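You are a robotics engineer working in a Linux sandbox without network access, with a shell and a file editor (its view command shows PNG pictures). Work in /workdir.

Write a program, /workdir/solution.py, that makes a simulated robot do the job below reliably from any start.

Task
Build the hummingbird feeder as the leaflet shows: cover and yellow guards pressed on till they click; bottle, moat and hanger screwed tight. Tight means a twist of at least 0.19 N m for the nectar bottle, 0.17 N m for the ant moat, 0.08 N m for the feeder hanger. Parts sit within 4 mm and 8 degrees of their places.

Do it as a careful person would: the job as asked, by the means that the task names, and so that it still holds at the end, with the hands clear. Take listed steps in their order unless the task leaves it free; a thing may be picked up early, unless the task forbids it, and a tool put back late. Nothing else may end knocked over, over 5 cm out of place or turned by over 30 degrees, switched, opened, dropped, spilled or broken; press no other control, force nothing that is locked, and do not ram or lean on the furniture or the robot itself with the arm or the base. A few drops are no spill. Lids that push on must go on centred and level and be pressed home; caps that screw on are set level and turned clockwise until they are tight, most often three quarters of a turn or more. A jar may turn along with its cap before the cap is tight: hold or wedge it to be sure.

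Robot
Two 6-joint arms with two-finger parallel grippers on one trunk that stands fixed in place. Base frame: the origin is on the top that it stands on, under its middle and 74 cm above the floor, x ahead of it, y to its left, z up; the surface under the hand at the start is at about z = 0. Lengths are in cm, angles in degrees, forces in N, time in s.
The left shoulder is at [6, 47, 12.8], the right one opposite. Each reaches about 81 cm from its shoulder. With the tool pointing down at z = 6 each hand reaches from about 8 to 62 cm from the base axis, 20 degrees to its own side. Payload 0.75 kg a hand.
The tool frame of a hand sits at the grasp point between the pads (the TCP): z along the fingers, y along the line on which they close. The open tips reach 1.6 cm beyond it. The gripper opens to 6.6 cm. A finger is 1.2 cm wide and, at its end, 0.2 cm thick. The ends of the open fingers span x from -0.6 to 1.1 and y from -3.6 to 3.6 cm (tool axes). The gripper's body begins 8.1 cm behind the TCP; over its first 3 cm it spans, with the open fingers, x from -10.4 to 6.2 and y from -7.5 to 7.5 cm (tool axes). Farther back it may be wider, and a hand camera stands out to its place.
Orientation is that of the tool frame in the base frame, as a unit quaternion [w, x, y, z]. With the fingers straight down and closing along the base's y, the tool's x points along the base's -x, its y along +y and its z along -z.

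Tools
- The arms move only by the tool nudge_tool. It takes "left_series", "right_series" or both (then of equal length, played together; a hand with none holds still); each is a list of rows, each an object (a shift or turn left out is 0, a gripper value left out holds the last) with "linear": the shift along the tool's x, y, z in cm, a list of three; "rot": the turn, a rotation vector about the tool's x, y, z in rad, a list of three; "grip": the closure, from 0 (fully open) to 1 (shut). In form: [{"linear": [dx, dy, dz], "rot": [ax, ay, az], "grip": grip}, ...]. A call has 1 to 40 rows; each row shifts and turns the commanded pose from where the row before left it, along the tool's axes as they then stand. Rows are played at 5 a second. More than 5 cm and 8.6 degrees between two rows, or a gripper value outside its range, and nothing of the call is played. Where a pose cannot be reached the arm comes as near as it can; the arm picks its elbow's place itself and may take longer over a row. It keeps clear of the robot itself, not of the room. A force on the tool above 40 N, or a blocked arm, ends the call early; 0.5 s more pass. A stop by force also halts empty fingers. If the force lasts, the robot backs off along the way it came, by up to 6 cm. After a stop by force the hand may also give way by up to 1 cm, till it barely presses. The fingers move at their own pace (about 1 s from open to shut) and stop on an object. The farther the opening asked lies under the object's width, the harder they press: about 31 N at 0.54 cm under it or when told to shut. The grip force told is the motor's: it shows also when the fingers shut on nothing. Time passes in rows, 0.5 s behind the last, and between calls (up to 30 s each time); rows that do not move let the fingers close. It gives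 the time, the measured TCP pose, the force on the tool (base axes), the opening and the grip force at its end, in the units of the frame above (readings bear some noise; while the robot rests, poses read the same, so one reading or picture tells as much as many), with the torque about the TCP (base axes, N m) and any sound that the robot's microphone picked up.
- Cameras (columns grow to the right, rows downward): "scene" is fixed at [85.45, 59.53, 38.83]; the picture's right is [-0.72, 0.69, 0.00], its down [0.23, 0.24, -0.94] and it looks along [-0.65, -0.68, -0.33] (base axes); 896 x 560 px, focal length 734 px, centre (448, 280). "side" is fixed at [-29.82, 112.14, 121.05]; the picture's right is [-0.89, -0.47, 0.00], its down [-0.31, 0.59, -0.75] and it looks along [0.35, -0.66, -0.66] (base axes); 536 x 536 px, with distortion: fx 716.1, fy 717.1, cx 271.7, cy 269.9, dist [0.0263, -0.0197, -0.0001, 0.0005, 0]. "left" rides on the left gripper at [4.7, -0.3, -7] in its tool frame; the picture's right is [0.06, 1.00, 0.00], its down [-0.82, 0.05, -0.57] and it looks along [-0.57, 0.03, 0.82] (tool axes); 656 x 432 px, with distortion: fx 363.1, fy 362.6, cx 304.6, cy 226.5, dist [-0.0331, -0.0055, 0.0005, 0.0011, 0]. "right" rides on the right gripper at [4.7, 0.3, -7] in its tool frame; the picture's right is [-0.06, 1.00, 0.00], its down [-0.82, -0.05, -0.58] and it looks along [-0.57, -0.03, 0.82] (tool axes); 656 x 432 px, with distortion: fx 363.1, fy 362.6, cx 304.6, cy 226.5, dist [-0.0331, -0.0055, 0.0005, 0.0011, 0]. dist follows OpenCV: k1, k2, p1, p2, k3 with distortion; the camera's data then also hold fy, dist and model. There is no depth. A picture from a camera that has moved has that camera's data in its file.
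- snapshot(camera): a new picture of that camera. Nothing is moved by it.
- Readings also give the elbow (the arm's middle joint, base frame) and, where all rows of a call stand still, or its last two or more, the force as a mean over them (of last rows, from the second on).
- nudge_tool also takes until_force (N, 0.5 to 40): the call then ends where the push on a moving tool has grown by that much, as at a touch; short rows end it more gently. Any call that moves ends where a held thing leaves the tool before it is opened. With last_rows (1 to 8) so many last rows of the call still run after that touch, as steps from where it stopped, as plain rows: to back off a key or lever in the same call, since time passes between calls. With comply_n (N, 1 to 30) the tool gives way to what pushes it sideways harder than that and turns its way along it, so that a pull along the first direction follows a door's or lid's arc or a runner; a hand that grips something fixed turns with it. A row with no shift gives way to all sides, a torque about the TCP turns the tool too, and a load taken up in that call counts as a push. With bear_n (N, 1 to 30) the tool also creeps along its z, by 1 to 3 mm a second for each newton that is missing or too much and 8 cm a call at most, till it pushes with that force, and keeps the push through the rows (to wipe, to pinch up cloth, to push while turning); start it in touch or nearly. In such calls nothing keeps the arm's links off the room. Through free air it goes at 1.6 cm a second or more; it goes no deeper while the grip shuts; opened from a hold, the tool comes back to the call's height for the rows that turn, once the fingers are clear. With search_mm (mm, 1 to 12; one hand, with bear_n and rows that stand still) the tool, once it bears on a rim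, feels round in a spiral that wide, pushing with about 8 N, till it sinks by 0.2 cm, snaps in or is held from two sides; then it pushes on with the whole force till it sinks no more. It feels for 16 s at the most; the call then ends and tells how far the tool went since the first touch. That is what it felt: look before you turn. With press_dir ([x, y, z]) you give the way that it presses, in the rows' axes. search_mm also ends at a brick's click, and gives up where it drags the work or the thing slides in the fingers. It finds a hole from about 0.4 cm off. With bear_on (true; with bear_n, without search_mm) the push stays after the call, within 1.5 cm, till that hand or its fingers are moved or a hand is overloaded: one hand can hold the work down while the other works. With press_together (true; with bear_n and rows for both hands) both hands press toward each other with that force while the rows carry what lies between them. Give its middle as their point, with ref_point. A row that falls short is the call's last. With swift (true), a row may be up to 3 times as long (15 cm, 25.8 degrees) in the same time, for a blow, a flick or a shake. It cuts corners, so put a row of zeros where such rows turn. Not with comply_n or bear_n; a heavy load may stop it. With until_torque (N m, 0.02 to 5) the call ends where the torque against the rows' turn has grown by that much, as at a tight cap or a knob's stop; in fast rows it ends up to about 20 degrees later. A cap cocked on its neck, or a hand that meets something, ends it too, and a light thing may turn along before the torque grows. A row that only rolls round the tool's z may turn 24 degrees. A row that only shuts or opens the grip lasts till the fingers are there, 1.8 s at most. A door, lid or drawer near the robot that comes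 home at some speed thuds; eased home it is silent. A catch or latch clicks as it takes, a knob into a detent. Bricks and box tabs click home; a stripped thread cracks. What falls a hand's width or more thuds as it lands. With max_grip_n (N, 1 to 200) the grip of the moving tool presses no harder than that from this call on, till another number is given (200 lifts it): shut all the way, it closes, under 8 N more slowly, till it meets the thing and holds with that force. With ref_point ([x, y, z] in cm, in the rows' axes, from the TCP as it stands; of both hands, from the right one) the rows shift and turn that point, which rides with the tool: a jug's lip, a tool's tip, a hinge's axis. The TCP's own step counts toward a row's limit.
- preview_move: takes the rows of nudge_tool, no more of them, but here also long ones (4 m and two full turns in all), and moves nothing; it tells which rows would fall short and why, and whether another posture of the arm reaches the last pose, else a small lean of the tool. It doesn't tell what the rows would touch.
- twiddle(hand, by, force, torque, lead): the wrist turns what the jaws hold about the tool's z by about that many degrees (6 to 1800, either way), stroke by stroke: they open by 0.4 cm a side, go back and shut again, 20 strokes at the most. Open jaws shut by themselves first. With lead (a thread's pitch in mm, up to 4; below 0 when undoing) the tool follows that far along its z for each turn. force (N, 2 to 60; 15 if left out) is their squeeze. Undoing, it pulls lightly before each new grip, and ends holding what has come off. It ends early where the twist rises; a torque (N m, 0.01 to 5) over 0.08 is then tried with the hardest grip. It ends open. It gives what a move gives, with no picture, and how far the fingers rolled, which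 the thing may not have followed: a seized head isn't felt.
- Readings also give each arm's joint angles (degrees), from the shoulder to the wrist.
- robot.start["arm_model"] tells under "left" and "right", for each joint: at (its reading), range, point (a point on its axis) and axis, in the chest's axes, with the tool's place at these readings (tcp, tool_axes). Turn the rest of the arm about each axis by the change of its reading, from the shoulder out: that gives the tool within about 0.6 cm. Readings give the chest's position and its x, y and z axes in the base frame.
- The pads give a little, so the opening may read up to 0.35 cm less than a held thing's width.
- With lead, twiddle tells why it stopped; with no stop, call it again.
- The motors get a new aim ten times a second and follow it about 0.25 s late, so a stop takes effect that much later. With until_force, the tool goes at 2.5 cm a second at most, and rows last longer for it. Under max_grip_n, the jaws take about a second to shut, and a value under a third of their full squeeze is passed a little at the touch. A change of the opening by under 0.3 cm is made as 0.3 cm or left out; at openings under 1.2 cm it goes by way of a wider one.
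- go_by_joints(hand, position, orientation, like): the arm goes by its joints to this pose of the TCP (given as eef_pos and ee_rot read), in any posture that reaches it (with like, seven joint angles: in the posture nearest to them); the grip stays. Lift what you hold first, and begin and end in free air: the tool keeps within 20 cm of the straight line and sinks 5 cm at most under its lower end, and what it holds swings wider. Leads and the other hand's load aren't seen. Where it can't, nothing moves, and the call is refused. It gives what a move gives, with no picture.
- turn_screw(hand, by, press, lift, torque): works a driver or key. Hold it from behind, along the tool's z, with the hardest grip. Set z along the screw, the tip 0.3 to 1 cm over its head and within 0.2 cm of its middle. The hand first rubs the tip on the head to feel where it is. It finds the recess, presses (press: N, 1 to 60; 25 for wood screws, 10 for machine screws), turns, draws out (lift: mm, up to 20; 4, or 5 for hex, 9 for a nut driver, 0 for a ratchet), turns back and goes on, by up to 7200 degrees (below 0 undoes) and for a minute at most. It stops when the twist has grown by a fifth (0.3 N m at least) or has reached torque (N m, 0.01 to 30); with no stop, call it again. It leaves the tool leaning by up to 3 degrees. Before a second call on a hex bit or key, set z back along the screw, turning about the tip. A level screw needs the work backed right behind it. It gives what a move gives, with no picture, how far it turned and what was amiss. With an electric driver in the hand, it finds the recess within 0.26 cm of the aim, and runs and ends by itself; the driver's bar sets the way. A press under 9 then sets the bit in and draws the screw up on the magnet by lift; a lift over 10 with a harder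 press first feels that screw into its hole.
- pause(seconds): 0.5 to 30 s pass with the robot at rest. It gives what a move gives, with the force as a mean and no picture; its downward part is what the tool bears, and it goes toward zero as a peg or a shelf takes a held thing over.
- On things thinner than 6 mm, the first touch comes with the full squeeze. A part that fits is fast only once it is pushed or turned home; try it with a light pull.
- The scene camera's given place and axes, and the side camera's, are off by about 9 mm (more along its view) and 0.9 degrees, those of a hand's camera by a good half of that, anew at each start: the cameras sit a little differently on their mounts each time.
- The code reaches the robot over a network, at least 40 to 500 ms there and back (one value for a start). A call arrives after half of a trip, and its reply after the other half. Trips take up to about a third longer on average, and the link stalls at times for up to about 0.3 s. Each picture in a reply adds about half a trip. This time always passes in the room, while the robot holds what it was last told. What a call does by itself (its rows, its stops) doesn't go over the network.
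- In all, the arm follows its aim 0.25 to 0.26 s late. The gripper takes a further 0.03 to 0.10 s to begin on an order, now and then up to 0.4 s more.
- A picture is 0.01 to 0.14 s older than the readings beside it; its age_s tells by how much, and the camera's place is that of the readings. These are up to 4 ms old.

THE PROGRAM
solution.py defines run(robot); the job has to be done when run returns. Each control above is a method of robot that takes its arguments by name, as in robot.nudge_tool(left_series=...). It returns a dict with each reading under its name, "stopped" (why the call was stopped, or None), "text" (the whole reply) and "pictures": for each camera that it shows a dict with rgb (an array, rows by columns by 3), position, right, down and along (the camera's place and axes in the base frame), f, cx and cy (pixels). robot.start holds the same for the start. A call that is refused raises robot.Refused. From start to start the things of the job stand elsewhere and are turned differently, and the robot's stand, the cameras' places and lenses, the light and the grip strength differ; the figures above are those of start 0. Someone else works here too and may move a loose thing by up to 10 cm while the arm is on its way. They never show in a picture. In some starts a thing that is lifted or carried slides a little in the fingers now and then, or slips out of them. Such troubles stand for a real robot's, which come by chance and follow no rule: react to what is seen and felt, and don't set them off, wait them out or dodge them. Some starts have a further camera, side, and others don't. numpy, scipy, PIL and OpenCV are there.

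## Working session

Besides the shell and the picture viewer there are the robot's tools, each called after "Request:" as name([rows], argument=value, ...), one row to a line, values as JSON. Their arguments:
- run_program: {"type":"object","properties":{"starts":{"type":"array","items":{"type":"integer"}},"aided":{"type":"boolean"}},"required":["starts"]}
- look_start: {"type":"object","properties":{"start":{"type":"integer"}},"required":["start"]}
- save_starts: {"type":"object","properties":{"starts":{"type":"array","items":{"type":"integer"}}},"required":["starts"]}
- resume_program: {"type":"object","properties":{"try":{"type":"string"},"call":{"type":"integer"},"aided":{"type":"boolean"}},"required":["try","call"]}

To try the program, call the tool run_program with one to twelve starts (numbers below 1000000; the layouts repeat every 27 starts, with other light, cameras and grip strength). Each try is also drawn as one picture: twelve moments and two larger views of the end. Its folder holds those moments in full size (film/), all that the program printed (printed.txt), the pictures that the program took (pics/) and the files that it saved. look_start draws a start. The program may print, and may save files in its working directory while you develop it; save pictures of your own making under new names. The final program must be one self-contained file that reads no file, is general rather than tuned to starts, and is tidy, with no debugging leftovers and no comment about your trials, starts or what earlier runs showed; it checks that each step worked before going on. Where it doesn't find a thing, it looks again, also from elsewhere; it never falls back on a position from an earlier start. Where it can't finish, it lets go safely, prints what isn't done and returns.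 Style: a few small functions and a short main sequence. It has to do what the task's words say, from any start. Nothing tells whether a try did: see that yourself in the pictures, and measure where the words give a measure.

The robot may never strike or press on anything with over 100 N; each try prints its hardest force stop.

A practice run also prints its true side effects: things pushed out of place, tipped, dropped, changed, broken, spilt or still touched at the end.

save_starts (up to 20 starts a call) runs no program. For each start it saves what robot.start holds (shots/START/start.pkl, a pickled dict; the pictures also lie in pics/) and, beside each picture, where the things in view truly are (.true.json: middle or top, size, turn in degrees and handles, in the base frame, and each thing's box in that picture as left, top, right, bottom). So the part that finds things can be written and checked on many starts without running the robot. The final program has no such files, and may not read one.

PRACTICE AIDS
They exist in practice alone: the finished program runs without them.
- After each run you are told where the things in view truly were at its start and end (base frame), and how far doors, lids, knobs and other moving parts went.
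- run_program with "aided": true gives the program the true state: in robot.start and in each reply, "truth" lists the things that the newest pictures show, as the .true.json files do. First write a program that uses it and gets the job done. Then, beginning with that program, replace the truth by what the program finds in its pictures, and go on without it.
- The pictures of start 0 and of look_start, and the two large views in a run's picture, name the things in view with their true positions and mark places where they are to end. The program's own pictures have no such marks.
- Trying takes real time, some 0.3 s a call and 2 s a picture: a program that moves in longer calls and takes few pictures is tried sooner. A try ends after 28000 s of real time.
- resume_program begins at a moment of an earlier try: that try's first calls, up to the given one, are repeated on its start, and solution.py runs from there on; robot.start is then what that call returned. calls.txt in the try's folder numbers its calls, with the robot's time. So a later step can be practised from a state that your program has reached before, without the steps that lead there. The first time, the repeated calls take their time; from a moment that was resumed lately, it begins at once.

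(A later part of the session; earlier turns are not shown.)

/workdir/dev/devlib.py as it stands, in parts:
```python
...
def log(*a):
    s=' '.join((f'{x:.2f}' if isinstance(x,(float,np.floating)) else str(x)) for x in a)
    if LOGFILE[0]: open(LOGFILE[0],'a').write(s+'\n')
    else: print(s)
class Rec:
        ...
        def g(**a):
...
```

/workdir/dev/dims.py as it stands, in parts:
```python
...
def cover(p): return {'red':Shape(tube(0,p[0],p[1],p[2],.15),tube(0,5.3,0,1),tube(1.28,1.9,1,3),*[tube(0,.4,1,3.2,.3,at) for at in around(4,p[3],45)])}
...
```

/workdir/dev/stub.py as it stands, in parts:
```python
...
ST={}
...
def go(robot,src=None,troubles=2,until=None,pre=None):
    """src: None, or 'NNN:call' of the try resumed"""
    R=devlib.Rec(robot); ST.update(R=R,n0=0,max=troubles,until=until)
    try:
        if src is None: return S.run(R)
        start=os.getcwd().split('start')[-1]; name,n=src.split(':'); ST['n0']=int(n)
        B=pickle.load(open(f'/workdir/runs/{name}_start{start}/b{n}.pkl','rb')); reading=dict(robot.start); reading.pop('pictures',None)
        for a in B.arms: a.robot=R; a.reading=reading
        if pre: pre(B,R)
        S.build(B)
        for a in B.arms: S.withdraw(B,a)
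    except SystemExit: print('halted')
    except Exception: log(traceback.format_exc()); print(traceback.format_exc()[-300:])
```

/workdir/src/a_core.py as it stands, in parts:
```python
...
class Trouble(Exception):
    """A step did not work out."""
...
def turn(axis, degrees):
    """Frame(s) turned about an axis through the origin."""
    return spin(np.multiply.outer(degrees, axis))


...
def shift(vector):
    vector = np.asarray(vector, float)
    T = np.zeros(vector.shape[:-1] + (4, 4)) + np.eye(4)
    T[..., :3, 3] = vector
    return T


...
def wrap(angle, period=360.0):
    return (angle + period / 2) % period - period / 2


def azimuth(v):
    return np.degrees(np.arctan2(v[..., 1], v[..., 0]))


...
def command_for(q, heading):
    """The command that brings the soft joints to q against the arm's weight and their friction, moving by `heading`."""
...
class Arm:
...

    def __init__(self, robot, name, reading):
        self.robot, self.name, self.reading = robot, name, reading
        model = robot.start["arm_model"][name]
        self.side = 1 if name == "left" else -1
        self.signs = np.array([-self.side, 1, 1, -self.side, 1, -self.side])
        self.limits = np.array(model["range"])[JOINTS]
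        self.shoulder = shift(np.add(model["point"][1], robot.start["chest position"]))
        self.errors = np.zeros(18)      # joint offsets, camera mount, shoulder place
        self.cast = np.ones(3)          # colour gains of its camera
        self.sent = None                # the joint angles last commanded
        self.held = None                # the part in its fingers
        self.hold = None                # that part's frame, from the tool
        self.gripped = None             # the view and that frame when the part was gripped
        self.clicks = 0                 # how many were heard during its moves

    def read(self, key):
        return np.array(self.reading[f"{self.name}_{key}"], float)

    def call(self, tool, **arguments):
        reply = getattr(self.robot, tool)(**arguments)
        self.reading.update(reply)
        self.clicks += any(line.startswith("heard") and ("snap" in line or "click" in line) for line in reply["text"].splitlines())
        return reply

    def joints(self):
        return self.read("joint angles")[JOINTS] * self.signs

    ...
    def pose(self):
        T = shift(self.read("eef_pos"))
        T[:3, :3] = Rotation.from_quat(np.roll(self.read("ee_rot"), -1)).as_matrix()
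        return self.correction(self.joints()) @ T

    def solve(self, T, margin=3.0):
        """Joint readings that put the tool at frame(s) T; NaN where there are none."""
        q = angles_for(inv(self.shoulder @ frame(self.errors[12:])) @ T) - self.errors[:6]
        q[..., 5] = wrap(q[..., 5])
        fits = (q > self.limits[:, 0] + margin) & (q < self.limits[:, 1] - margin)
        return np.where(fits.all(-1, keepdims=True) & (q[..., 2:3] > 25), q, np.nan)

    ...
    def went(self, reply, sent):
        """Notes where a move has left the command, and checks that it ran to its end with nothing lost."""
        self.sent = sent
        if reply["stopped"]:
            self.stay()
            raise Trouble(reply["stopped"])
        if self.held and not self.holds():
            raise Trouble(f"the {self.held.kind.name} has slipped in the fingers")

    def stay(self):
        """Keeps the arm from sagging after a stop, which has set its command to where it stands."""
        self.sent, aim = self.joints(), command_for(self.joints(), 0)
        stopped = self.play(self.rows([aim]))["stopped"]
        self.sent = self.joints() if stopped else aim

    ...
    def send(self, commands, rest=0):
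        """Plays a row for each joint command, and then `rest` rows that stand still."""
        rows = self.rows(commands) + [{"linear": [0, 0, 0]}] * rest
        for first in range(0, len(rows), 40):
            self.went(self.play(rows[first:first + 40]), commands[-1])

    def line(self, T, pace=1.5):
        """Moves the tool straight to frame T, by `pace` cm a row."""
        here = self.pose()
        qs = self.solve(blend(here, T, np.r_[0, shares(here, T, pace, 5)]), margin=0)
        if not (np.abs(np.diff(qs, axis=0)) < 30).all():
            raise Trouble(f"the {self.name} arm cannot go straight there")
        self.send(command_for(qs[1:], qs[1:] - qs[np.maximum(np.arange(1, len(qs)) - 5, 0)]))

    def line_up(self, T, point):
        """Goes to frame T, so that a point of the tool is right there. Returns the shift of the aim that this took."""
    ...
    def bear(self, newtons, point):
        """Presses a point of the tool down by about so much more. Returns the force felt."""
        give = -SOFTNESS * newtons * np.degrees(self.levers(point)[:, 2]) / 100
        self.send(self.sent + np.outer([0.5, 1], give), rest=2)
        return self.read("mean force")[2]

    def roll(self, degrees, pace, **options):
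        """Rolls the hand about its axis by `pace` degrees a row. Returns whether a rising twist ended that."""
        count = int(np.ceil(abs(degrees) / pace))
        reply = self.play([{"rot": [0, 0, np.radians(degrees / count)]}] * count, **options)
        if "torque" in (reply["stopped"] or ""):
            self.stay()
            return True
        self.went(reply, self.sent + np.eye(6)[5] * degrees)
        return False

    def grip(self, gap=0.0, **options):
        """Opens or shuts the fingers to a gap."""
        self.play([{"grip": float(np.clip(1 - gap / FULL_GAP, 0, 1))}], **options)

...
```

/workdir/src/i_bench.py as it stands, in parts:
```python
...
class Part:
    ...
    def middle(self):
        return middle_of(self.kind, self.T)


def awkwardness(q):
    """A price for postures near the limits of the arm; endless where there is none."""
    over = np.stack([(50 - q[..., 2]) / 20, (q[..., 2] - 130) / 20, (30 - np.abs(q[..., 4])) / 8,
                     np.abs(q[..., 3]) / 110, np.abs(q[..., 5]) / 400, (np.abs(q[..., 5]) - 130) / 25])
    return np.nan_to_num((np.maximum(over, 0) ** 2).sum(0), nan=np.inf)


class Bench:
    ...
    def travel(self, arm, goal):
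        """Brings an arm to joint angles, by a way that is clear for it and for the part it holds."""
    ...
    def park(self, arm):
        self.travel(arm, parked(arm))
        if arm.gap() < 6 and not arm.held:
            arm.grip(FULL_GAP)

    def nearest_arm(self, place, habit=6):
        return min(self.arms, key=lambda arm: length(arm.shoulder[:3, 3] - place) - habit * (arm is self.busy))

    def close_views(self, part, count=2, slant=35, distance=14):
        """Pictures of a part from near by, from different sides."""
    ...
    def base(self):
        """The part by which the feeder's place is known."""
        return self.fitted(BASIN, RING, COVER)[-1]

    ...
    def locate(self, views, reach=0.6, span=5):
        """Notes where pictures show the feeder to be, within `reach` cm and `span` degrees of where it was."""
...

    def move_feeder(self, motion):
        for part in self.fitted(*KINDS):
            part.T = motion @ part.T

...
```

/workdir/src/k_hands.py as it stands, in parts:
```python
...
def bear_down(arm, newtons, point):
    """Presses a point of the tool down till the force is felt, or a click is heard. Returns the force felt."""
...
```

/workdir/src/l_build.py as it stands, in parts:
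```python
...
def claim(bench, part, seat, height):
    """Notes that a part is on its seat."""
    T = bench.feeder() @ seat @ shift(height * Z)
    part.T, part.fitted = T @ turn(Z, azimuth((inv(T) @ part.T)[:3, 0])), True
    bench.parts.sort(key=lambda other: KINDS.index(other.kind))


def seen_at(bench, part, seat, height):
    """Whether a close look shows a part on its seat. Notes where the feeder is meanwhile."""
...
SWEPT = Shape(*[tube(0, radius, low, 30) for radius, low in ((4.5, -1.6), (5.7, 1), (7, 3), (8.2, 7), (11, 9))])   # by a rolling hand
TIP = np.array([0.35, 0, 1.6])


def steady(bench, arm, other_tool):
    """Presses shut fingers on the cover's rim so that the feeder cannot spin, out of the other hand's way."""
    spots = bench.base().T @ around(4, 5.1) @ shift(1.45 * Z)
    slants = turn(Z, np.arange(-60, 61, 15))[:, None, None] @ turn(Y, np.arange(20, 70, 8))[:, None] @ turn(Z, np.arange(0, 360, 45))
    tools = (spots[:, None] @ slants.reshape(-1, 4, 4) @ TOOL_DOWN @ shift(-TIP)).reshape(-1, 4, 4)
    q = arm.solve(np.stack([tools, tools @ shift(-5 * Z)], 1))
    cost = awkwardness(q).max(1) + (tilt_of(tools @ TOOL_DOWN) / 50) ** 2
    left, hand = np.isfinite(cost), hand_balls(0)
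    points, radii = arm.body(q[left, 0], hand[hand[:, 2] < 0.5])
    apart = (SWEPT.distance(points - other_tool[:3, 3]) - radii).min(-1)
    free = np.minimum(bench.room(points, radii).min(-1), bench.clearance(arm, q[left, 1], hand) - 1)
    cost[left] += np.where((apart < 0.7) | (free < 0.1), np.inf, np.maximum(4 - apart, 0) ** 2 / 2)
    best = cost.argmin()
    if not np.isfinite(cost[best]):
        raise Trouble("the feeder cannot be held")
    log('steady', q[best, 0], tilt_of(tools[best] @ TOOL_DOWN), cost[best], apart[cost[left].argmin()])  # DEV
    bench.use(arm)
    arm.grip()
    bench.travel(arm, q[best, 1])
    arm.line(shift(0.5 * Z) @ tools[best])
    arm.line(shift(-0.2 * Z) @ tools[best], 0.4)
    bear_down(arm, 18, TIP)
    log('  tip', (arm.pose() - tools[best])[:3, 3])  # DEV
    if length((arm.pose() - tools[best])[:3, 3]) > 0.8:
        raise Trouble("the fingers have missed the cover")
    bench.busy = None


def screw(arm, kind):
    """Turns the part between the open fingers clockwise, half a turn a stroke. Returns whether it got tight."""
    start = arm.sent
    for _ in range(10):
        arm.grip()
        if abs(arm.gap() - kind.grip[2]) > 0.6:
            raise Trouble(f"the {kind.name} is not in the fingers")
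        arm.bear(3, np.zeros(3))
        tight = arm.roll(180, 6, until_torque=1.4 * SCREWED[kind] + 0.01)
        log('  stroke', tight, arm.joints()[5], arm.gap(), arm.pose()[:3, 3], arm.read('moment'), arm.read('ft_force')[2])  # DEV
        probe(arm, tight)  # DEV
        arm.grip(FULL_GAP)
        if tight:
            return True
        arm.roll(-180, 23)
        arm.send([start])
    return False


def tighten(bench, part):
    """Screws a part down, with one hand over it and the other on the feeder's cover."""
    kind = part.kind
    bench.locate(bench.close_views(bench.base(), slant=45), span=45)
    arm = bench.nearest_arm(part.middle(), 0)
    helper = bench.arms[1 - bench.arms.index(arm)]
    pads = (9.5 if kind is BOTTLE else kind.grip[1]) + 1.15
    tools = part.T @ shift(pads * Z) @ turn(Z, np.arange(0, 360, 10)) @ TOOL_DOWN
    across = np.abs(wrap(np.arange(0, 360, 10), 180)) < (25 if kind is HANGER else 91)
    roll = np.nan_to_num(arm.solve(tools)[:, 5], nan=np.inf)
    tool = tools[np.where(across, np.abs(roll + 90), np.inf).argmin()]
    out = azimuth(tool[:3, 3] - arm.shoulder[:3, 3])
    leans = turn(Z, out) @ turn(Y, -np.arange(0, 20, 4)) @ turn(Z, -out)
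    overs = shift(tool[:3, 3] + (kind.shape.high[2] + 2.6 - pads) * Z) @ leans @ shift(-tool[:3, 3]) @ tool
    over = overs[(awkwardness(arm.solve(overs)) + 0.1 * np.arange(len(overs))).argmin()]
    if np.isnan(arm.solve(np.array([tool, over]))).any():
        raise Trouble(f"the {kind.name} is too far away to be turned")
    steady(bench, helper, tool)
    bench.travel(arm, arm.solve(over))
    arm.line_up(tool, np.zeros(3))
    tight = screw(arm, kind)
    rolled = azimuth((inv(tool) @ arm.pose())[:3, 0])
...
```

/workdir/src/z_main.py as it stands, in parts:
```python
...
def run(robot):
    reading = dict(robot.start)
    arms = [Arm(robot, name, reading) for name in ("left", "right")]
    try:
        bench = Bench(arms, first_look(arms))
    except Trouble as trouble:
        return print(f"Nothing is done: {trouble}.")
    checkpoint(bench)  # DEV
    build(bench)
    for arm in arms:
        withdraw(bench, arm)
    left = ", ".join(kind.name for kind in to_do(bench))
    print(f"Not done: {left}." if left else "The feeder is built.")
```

```bash
cd /workdir; python3 - <<'E'
import re
p='src/a_core.py'; s=open(p).read()
s=s.replace('''    def __init__(self, robot, name, reading):
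        self.robot, self.name, self.reading = robot, name, reading
''','''    def __init__(self, robot, name, reading):
        self.robot, self.name, self.reading = robot, name, reading
        self.other = None               # the other arm
''')
s=s.replace('''        self.clicks += any(line.startswith("heard")''','''        if reply["stopped"]:            # this leaves both arms commanded to where they stand
            for arm in (self, self.other):
                arm.sent = command_for(arm.joints(), 0)
        self.clicks += any(line.startswith("heard")''')
s=s.replace('''        self.sent = sent
        if reply["stopped"]:
            self.stay()
            raise Trouble(reply["stopped"])
''','''        if reply["stopped"]:
            raise Trouble(reply["stopped"])
        self.sent = sent
''')
s=re.sub(r'    def stay\(self\):.*?\n\n','',s,flags=re.S,count=1)
s=s.replace('''            self.stay()
            return True''','''            return True''')
open(p,'w').write(s)
p='src/z_main.py'; s=open(p).read()
s=s.replace('''    try:
        bench = Bench''','''    arms[0].other, arms[1].other = arms[::-1]
    try:
        bench = Bench''')
open(p,'w').write(s)
p='dev/stub.py'; s=open(p).read()
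s=s.replace('''        if src is None: return S.run(R)
        start=os.getcwd().split('start')[-1]; name''','''        start=os.getcwd().split('start')[-1].split('_')[0]
        if src is None and robot.start['time_s']<1: return S.run(R)
        if src is None:
            import re
            c=[(abs(int(m[2])+.5-robot.start['time_s']),-int(f.split('/')[-2][:3]),m[1]) for f in glob.glob(f'/workdir/runs/*_start{start}/log.txt') for m in re.finditer(r'== CP (\\d+) t(\\d+)',open(f).read())]
            c=min(c); src='%03d:%s'%(-c[1],c[2]); log('resumed',src,c[0])
        name''')
s=s.replace("for a in B.arms: a.robot=R; a.reading=reading","for a,b in zip(B.arms,B.arms[::-1]): a.robot=R; a.reading=reading; a.other=b")
open(p,'w').write(s)
E
grep -n "stay" src/*.py; grep -h "CP\|SEEN\|TROUB" runs/025*/log.txt runs/026*/log.txt | cut -c1-100; grep -n "mean" runs/028*/calls_full.txt | head -3; grep -A22 "^--- 58 " runs/028*/calls_full.txt | cut -c1-160
```

```text
src/h_find.py:97:    """Fits a part that lies still; one that stands upright is taken to stay so."""
src/k_hands.py:54:    """Lowers the part in hand to a pose, from `depth` over it, unless it is held up. Returns how far above it stays."""
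TROUBLE the nectar bottle is not where it was
== CP 703 t813 todo 3 00:57
SEEN bottle's stud 1.22 [-0.66  0.74  0.05] 0.00 ERR [0.6  0.18 0.05] t0 y0
== CP 831 t1028 todo 2 01:04
SEEN ant moat 0.66 [ 0.01 -0.09 -0.14] 3.66 ERR [0.54 0.23 0.06] t0 y0
== CP 871 t1076 todo 2 01:05
SEEN ant moat 0.70 [-0.44  0.51  0.14] 1.33 ERR [0.6  0.24 0.05] t0 y0
== CP 915 t1237 todo 1 01:14
TROUBLE the hanger is not where it was
== CP 922 t1246 todo 1 01:14
TROUBLE no hand can get at the hanger
== CP 942 t1269 todo 1 01:36
SEEN hanger 0.76 [0.02 0.06 0.02] 1.49 ERR [0.55 0.25 0.03] t0 y0
== CP 1078 t1425 todo 1 01:39
SEEN hanger 0.00 [-0.99  0.39  0.4 ] 11.97 ERR [ 1.45 -1.73  0.26] t0 y0
TROUBLE the hanger is not tight
== CP 1114 t1568 todo 1 01:47
26:left_mean force: [0.99, -0.24, 0.51]
35:right_mean force: [-0.26, 0.3, 0.96]
110:left_mean force: [1.0, 0.04, 0.35]
--- 58 nudge_tool {'right_series': [{'rot': [0, 0, np.float64(0.10471975511965978)]}, {'rot': [0, 0, np.float64(0.10471975511965978)]}, {'rot': [0, 0, np.float6
time_s: 1537.7
left_eef_pos: [30.39, -5.56, 5.45]
left_ee_rot: [-0.151, -0.361, 0.873, -0.291]
left_ft_force: [1.0, 1.5, 2.3]
left_moment: [0.02, 0.05, -0.01]
left_finger_gap: 0.0
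left_gripper_force: 26.2
left_joint angles: [57.7, 32.2, 0.0, 85.3, 38.7, 36.9, 76.3]
left_elbow: [17.3, 29.19, 34.99]
right_eef_pos: [26.43, -11.79, 21.17]
right_ee_rot: [-0.019, 0.756, 0.654, -0.03]
right_ft_force: [-1.4, -1.2, -0.8]
right_moment: [0.08, -0.1, -0.06]
right_finger_gap: 2.05
right_gripper_force: 33.3
right_joint angles: [58.4, 11.1, 0.0, 78.9, 3.1, 92.6, 156.6]
right_elbow: [12.08, -37.08, 41.1]
right joints allow a turn about the tool's z of: [10.0, -330.0]
chest position: [0.01, 0.0, 12.8]
chest axes: [[1.0, 0.0, 0.0], [0.0, 1.0, 0.0], [0.0, 0.0, 1.0]]
stopped in row 30 (right hand): the torque grew by the amount asked; the commanded pose is now the measured one
--- 59 nudge_tool {'right_series': [{'linear': [0.010869385310321888, -0.051062858003444234, -0.9462729619736283], 'rot': [-0.010026201221979423, 0.023007367182
```

```bash
cd /workdir; cat > solution.py <<'E'
import sys; sys.path.insert(0,'/workdir/dev')
from stub import *
def yaws(arm):
    R=ST['R']; R.snapshot(camera='scene'); g=lambda n:([t for t in R.truth if t['name']==n]+[dict(yaw=0)])[0]
    return 'q%.1f '%arm.joints()[5]+' '.join('%s%d'%(n[-5:-3],g(n)['yaw']) for n in('feeder cover','nectar bottle','ant moat','feeder hanger'))+' F%d'%(arm.other.read('ft_force')[2])
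def probe(arm,tight):
    if not tight: return
    log('STOP',yaws(arm))
    bear_down(arm.other,22,TIP)
    arm.grip(6.6); arm.roll(-180 if arm.joints()[5]>20 else -1,23); arm.grip(); out=[]
    for k in range(25):
        arm.roll(5,5); log('RAMP',arm.read('moment')[2],yaws(arm))
        if abs(arm.read('moment')[2])>1.0: break
    raise SystemExit
S.probe=probe
def run(robot): go(robot,troubles=0)
E
```

```text
(no output)
```

Request:
resume_program(try="026_start28", call=1078, aided=true)

```text
start 28: the program ran to its end; ended at 1571 s after 97 calls; force stops 0; side effects: feeder cover is still touched; feeder hanger is still touched; feeder guard2 does not stay where it was left; feeder moat does not stay where it was left; feeder hanger does not stay where it was left; feeder perch does not stay where it was left; picture: runs/029_start28/film.png
truly, at the start (base frame, cm): feeder basin middle [27.2, -13.3, 1.5], turned -91.0 degrees; perch ring middle [28.1, -33.2, 0.8], turned -89.0 degrees; plastic flower middle [18.9, 20.7, 0.8], turned -163.0 degrees; plastic flower middle [30.5, 14.3, 1.5], turned -90.0 degrees; plastic flower middle [26.6, 22.9, 1.5], turned 32.0 degrees; plastic flower middle [37.9, -6.9, 0.8], turned 76.0 degrees; feeder cover middle [44.5, -24.0, 1.6], turned -90.0 degrees; bee guard middle [9.7, -1.9, 0.8], turned -109.0 degrees; bee guard middle [28.6, -3.5, 0.8], turned -95.0 degrees; bee guard middle [11.8, -11.7, 0.8], turned 131.0 degrees; bee guard middle [34.6, 13.3, 0.8], turned -152.0 degrees; nectar bottle middle [20.9, 33.3, 2.7], turned 42.0 degrees; ant moat middle [41.5, 11.7, 2.7], turned -91.0 degrees; feeder hanger middle [47.6, 21.6, 1.1], turned 160.0 degrees; flower board middle [27.0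, 11.0, 0.8], turned -90.0 degrees; bottle board middle [41.5, 10.5, 1.2], turned -91.0 degrees
truly, at the end (base frame, cm): feeder basin middle [26.2, -10.7, 2.0], turned -95.0 degrees; perch ring middle [26.3, -10.7, 1.9], turned -44.0 degrees; plastic flower middle [21.4, -10.7, 5.1], turned 171.0 degrees; plastic flower middle [26.6, -15.5, 5.0], turned -75.0 degrees; plastic flower middle [26.2, -5.6, 4.6], turned -12.0 degrees; plastic flower middle [31.4, -10.4, 4.5], turned 77.0 degrees; feeder cover middle [26.3, -10.6, 4.5], turned -43.0 degrees; bee guard middle [26.2, -5.5, 5.9], turned -126.0 degrees; bee guard middle [31.4, -10.3, 5.8], turned -119.0 degrees; bee guard middle [21.5, -10.7, 6.4], turned 110.0 degrees; bee guard middle [26.7, -15.5, 6.3], turned 138.0 degrees; nectar bottle middle [26.8, -10.3, 10.8], turned 118.0 degrees; ant moat middle [27.2, -10.0, 18.3], turned -152.0 degrees; feeder hanger middle [27.4, -9.9, 21.3], turned 55.0 degrees; flower board middle [27.0, 11.1, 0.8], turned -90.0 degrees; bottle board middle [41.7, 10.2, 1.2], turned -92.0 degrees
Trouble: stopped in row 1 (right hand): the held thing left the tool; the commanded pose is now the measured one.
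halted
```

Request:
resume_program(try="025_start28", call=871, aided=true)

```text
start 28: the program ran to its end; ended at 1220 s after 95 calls; force stops 0; side effects: feeder cover is still touched; feeder moat is still touched; picture: runs/030_start28/film.png
truly, at the start (base frame, cm): feeder basin middle [27.2, -13.3, 1.5], turned -91.0 degrees; perch ring middle [28.1, -33.2, 0.8], turned -89.0 degrees; plastic flower middle [18.9, 20.7, 0.8], turned -163.0 degrees; plastic flower middle [30.5, 14.3, 1.5], turned -90.0 degrees; plastic flower middle [26.6, 22.9, 1.5], turned 32.0 degrees; plastic flower middle [37.9, -6.9, 0.8], turned 76.0 degrees; feeder cover middle [44.5, -24.0, 1.6], turned -90.0 degrees; bee guard middle [9.7, -1.9, 0.8], turned -109.0 degrees; bee guard middle [28.6, -3.5, 0.8], turned -95.0 degrees; bee guard middle [11.8, -11.7, 0.8], turned 131.0 degrees; bee guard middle [34.6, 13.3, 0.8], turned -152.0 degrees; nectar bottle middle [20.9, 33.3, 2.7], turned 42.0 degrees; ant moat middle [41.5, 11.7, 2.7], turned -91.0 degrees; feeder hanger middle [47.6, 21.6, 1.1], turned 160.0 degrees; flower board middle [27.0, 11.0, 0.8], turned -90.0 degrees; bottle board middle [41.5, 10.5, 1.2], turned -91.0 degrees
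truly, at the end (base frame, cm): feeder basin middle [25.3, -9.0, 2.2], turned -119.0 degrees; perch ring middle [25.3, -9.0, 2.2], turned -68.0 degrees; plastic flower middle [21.0, -7.0, 5.5], turned 147.0 degrees; plastic flower middle [23.8, -13.5, 5.5], turned -100.0 degrees; plastic flower middle [27.5, -4.3, 4.6], turned -36.0 degrees; plastic flower middle [30.3, -10.7, 4.7], turned 53.0 degrees; feeder cover middle [25.6, -8.9, 4.7], turned -67.0 degrees; bee guard middle [27.6, -4.2, 5.9], turned -150.0 degrees; bee guard middle [30.4, -10.7, 5.9], turned -143.0 degrees; bee guard middle [21.1, -7.0, 6.7], turned 86.0 degrees; bee guard middle [23.9, -13.5, 6.8], turned 114.0 degrees; nectar bottle middle [26.2, -8.6, 11.0], turned 94.0 degrees; ant moat middle [27.1, -8.1, 18.5], turned -176.0 degrees; feeder hanger middle [47.6, 21.6, 1.1], turned 160.0 degrees; flower board middle [27.0, 11.1, 0.8], turned -90.0 degrees; bottle board middle [41.5, 10.5, 1.2], turned -91.0 degrees
Trouble: stopped in row 1 (right hand): the held thing left the tool; the commanded pose is now the measured one.
halted
```

Request:
resume_program(try="024_start28", call=683, aided=true)

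```text
start 28: the program ran to its end; ended at 913 s after 99 calls; force stops 0; side effects: feeder cover is still touched; feeder bottle is still touched; picture: runs/031_start28/film.png
truly, at the start (base frame, cm): feeder basin middle [27.2, -13.3, 1.5], turned -91.0 degrees; perch ring middle [28.1, -33.2, 0.8], turned -89.0 degrees; plastic flower middle [18.9, 20.7, 0.8], turned -163.0 degrees; plastic flower middle [30.5, 14.3, 1.5], turned -90.0 degrees; plastic flower middle [26.6, 22.9, 1.5], turned 32.0 degrees; plastic flower middle [37.9, -6.9, 0.8], turned 76.0 degrees; feeder cover middle [44.5, -24.0, 1.6], turned -90.0 degrees; bee guard middle [9.7, -1.9, 0.8], turned -109.0 degrees; bee guard middle [28.6, -3.5, 0.8], turned -95.0 degrees; bee guard middle [11.8, -11.7, 0.8], turned 131.0 degrees; bee guard middle [34.6, 13.3, 0.8], turned -152.0 degrees; nectar bottle middle [20.9, 33.3, 2.7], turned 42.0 degrees; ant moat middle [41.5, 11.7, 2.7], turned -91.0 degrees; feeder hanger middle [47.6, 21.6, 1.1], turned 160.0 degrees; flower board middle [27.0, 11.0, 0.8], turned -90.0 degrees; bottle board middle [41.5, 10.5, 1.2], turned -91.0 degrees
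truly, at the end (base frame, cm): feeder basin middle [25.8, -11.1, 2.7], turned -136.0 degrees; perch ring middle [25.9, -11.1, 2.7], turned -84.0 degrees; plastic flower middle [22.7, -7.5, 5.8], turned 126.0 degrees; plastic flower middle [23.1, -14.5, 6.5], turned -120.0 degrees; plastic flower middle [29.6, -7.2, 4.6], turned -48.0 degrees; plastic flower middle [30.1, -14.2, 5.2], turned 32.0 degrees; feeder cover middle [26.3, -10.9, 5.2], turned -87.0 degrees; bee guard middle [29.8, -7.1, 5.8], turned -171.0 degrees; bee guard middle [30.2, -14.1, 6.5], turned -164.0 degrees; bee guard middle [22.9, -7.3, 7.1], turned 66.0 degrees; bee guard middle [23.3, -14.3, 7.8], turned 94.0 degrees; nectar bottle middle [27.4, -10.2, 11.4], turned 74.0 degrees; ant moat middle [41.5, 11.7, 2.7], turned -91.0 degrees; feeder hanger middle [47.6, 21.6, 1.1], turned 160.0 degrees; flower board middle [27.0, 11.1, 0.8], turned -90.0 degrees; bottle board middle [41.5, 10.5, 1.2], turned -91.0 degrees
Trouble: stopped in row 1 (right hand): the held thing left the tool; the commanded pose is now the measured one.
halted
```

```bash
cd /workdir; for r in 029 030 031; do echo == $r; grep "stroke\|STOP\|RAMP\|bear\|heard\|steady\|tip" runs/$r*/log.txt | cut -c1-130 | sed 's/  */ /g'; done
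```

```text
== 029
steady [-57.63 31.84 85.85 -37.76 37.15 -77.33] 36.00 0.83 3.44
 bear 7.57 5.12
 bear 12.57 5.09
 bear 17.20 5.08
 bear 18.35 5.07
 tip [ 0.12 -0.2 0.07]
 stroke False 157.50 2.03 [ 27.19 -11.08 21.13] [-0.08 0.02 0.05] -0.20
 stroke False 157.60 2.05 [ 27.11 -10.95 21.2 ] [-0.02 -0.01 0.06] -0.10
 stroke False 157.40 2.05 [ 27. -10.96 21.18] [-0.05 -0.03 0.06] 0.10
 stroke False 157.50 2.05 [ 26.99 -10.89 21.16] [-0.01 -0.03 0.04] 0.20
 stroke False 157.30 2.05 [ 26.92 -10.88 21.19] [-0.04 -0.02 0.06] -0.30
 stroke True 157.30 2.05 [ 26.9 -10.85 21.22] [ 0.06 -0.08 0.02] -0.30
STOP q157.3 co-39 ot121 m-147 an68 F2
 bear 5.34 5.12
 bear 7.92 5.10
 bear 13.01 5.08
 bear 16.81 5.09
 bear 21.56 5.08
 bear 26.07 5.07
RAMP 0.21 q-18.4 co-39 ot121 m-147 an64 F25
RAMP 0.23 q-13.5 co-40 ot121 m-147 an60 F26
RAMP 0.38 q-8.6 co-40 ot120 m-148 an59 F26
RAMP 0.36 q-3.8 co-41 ot119 m-150 an57 F26
RAMP 0.35 q1.3 co-42 ot119 m-151 an56 F25
RAMP 0.09 q6.6 co-42 ot118 m-151 an55 F27
RAMP 0.15 q11.7 co-42 ot118 m-152 an55 F28
RAMP 0.31 q16.4 co-43 ot117 m-152 an55 F27
RAMP 0.15 q21.4 co-44 ot117 m-153 an54 F26
RAMP 0.19 q26.7 co-44 ot117 m-153 an54 F25
RAMP 0.16 q31.8 co-44 ot117 m-153 an54 F27
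RAMP 0.00 q36.8 co-44 ot117 m-153 an54 F25
RAMP 0.21 q41.4 co-43 ot117 m-153 an54 F25
RAMP 0.24 q46.5 co-43 ot117 m-153 an54 F26
RAMP 0.18 q51.7 co-43 ot117 m-153 an54 F25
RAMP 0.13 q56.6 co-43 ot117 m-152 an55 F25
== 030
steady [-56.71 31.39 91. -56.08 30.47 -60.29] 44.00 1.14 3.59
 bear 8.19 5.00
 bear 13.68 4.97
 bear 15.93 4.97
 bear 20.05 4.96
 tip [ 0.07 -0.14 0.13]
 stroke False 92.70 4.97 [ 27.58 -11.76 19.07] [-0.3 0.08 0.09] 6.40
 stroke False 92.70 4.94 [ 27.37 -11.59 18.71] [-0.04 0.07 0.08] 2.30
 stroke False 92.80 4.94 [ 27.34 -11.54 18.68] [0.34 0.01 0.06] 0.60
 stroke False 92.70 4.94 [ 27.21 -11.43 18.63] [ 0.36 -0.09 0.08] 0.00
 stroke False 92.70 4.91 [ 27.2 -11.41 18.62] [ 0.32 -0.08 0.06] -0.30
 stroke True 91.70 4.91 [ 27.13 -11.41 18.55] [ 0.2 -0.19 -0.11] 0.50
STOP q91.7 co-36 ot126 m-135 an160 F3
 bear 5.20 5.01
 bear 8.45 5.00
 bear 14.14 4.98
 bear 17.36 4.97
 bear 21.60 4.96
 bear 24.72 4.95
RAMP 0.32 q-84.9 co-36 ot126 m-138 an160 F25
RAMP 0.36 q-79.8 co-37 ot125 m-143 an160 F25
RAMP 0.37 q-74.5 co-39 ot122 m-148 an160 F24
RAMP 0.55 q-69.9 co-43 ot117 m-152 an160 F23
RAMP 0.61 q-65.2 co-47 ot113 m-157 an160 F22
RAMP 0.72 q-60.5 co-51 ot109 m-161 an160 F20
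RAMP 0.76 q-55.7 co-53 ot107 m-163 an160 F20
RAMP 0.62 q-50.2 co-55 ot105 m-164 an160 F21
RAMP 0.18 q-44.6 co-56 ot105 m-165 an160 F21
RAMP 0.22 q-39.4 co-56 ot105 m-165 an160 F23
RAMP 0.47 q-35.0 co-56 ot104 m-166 an160 F26
RAMP 0.50 q-29.8 co-59 ot101 m-169 an160 F23
RAMP 0.40 q-24.4 co-62 ot98 m-171 an160 F23
RAMP 0.15 q-19.0 co-65 ot96 m-174 an160 F24
RAMP 0.24 q-14.8 co-68 ot92 m-178 an160 F23
== 031
steady [-48.23 50.94 63.02 -68.89 69.29 60.49] 60.00 2.18 3.20
 bear 9.51 5.10
 bear 14.66 5.05
 bear 17.42 5.05
 bear 19.38 5.04
 tip [ 0.05 -0.11 0.18]
 stroke False 91.10 5.23 [ 27.43 -13.07 14.7 ] [-0.49 0.33 0.09] 6.90
 stroke False 90.80 5.25 [ 27.27 -12.96 14.42] [ 0.25 -0.03 0.06] 2.80
 stroke False 90.70 5.25 [ 27. -12.81 14.25] [ 0.12 -0.13 0.09] -0.50
 stroke False 90.50 5.25 [ 26.72 -12.49 14.22] [0.31 0.02 0.25] 0.40
 stroke True -80.60 5.23 [ 26.94 -12.86 14.25] [ 0.23 -0.03 -0.16] 0.20
STOP q-80.6 co-46 ot118 m-91 an160 F1
 bear 4.71 5.10
 bear 9.06 5.08
 bear 13.47 5.06
 bear 18.10 5.05
 bear 22.16 5.04
RAMP 0.42 q-78.8 co-47 ot114 m-91 an160 F23
RAMP 0.49 q-73.9 co-50 ot110 m-91 an160 F22
RAMP 0.59 q-68.9 co-55 ot105 m-91 an160 F21
RAMP 0.70 q-64.0 co-60 ot101 m-91 an160 F19
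RAMP 0.72 q-59.1 co-64 ot96 m-91 an160 F19
RAMP 0.73 q-54.3 co-69 ot91 m-91 an160 F20
RAMP 0.73 q-49.4 co-74 ot87 m-91 an160 F19
RAMP 0.70 q-44.1 co-79 ot82 m-91 an160 F20
RAMP 0.71 q-39.2 co-84 ot77 m-91 an160 F19
RAMP 0.87 q-34.6 co-88 ot72 m-91 an160 F19
RAMP 0.65 q-29.0 co-89 ot72 m-91 an160 F19
RAMP 0.68 q-24.6 co-90 ot70 m-91 an160 F19
RAMP 0.27 q-18.6 co-92 ot69 m-91 an160 F18
RAMP 0.63 q-14.2 co-94 ot67 m-91 an160 F20
RAMP 0.45 q-8.7 co-94 ot66 m-91 an160 F20
RAMP 0.64 q-4.0 co-95 ot65 m-91 an160 F20
RAMP 0.48 q1.4 co-96 ot65 m-91 an160 F20
RAMP 0.30 q6.6 co-95 ot65 m-91 an160 F20
RAMP 0.36 q11.3 co-95 ot65 m-91 an160 F20
RAMP 0.23 q16.9 co-93 ot67 m-91 an160 F20
RAMP 0.08 q21.8 co-91 ot70 m-91 an160 F21
```

```bash
cd /workdir; python3 - <<'E'
import re
p='src/l_build.py'; s=open(p).read()
i=s.index('def screw(')
s=s[:i]+'''def screw(arm, kind):
    """Turns the part between the open fingers clockwise till the twist has risen twice running. Returns whether it has."""
    centred, rises = arm.sent[:5], 0
    for _ in range(14):
        if arm.sent[5] > 20:
            arm.grip(FULL_GAP)
            arm.roll(-180, 23)
            arm.send([np.r_[centred, arm.sent[5]]])
        if arm.gap() > 6:
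            arm.grip()
            if abs(arm.gap() - kind.grip[2]) > 0.6:
                raise Trouble(f"the {kind.name} is not in the fingers")
            arm.bear(3, np.zeros(3))
        stroke = (24, 3) if rises else (min(180, 150 - arm.sent[5]), 6)
        rises = rises + 1 if arm.roll(*stroke, until_torque=1.5 * SCREWED[kind]) else 0
        log('  stroke', rises, arm.joints()[5], arm.gap(), arm.pose()[:3, 3], arm.read('moment')[2], arm.read('ft_force')[2])  # DEV
        probe(arm, rises)  # DEV
        if rises == 2:
            break
        if rises:
            bear_down(arm.other, STEADYING, TIP)
    arm.grip(FULL_GAP)
    return rises == 2


def tighten(bench, part):
    """Screws a part down, with one hand over it and the other on the feeder's cover."""
    kind = part.kind
    bench.look_at_feeder()
    arm = bench.nearest_arm(part.middle(), 0)
    pads = (9.5 if kind is BOTTLE else kind.grip[1]) + 1.15
    tools = part.T @ shift(pads * Z) @ turn(Z, [0, 180]) @ TOOL_DOWN
    tool = tools[np.nan_to_num(np.abs(arm.solve(tools)[:, 5] + 70), nan=np.inf).argmin()]
    out = azimuth(tool[:3, 3] - arm.shoulder[:3, 3])
    leans = turn(Z, out) @ turn(Y, -np.arange(0, 20, 4)) @ turn(Z, -out)
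    overs = shift(tool[:3, 3] + (kind.shape.high[2] + 2.6 - pads) * Z) @ leans @ shift(-tool[:3, 3]) @ tool
    over = overs[(awkwardness(arm.solve(overs)) + 0.1 * np.arange(len(overs))).argmin()]
    if np.isnan(arm.solve(np.array([tool, over]))).any():
        raise Trouble(f"the {kind.name} is too far away to be turned")
    steady(bench, arm.other, tool)
    bench.travel(arm, arm.solve(over))
    arm.line_up(tool, np.zeros(3))
    tight = screw(arm, kind)
    rolled = turn(Z, azimuth((inv(tool) @ arm.pose())[:3, 0]))
    turned = part.T @ inv(rolled)
    arm.line(over @ rolled)
    bench.park(arm)
    arm.other.line(arm.other.pose() @ shift(-5 * Z))
    bench.park(arm.other)
    bench.look_at_feeder()
    part.T = turned
    claim(bench, part, np.eye(4), HEIGHTS[kind][2])
    part.tight = tight and seen_at(bench, part, np.eye(4), HEIGHTS[kind][2])
    if not part.tight:
        raise Trouble(f"the {kind.name} is not tight")
'''
s=s.replace('''TIP = np.array([0.35, 0, 1.6])
''','''TIP = np.array([0.35, 0, 1.6])
STEADYING = 18                      # N
''').replace("bear_down(arm, 18, TIP)","bear_down(arm, STEADYING, TIP)")
open(p,'w').write(s)
p='src/i_bench.py'; s=open(p).read()
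s=s.replace('''    def move_feeder(self''','''    def look_at_feeder(self):
        self.locate(self.close_views(self.base(), slant=45), 1.5, 45)

    def move_feeder(self''')
open(p,'w').write(s)
E
cat > solution.py <<'E'
import sys; sys.path.insert(0,'/workdir/dev')
from stub import *
def run(robot): go(robot,troubles=4)
E
cat >> dev/stub.py <<'E'
def yaws(arm):
    R=ST['R']; R.snapshot(camera='scene'); g=lambda n:([t for t in R.truth or [] if t['name']==n]+[dict(yaw=0)])[0]
    y=[g(n)['yaw'] for n in('feeder cover','nectar bottle','ant moat','feeder hanger')]
    return 'yaws %d %s'%(y[0],wrap(np.diff(y)))
S.probe=lambda arm,rises: log('   ',yaws(arm)) if rises and ST['R'].truth else None
E
python3 -c "
import sys; sys.path.insert(0,'dev'); import stub"
```

```text
(no output)
```

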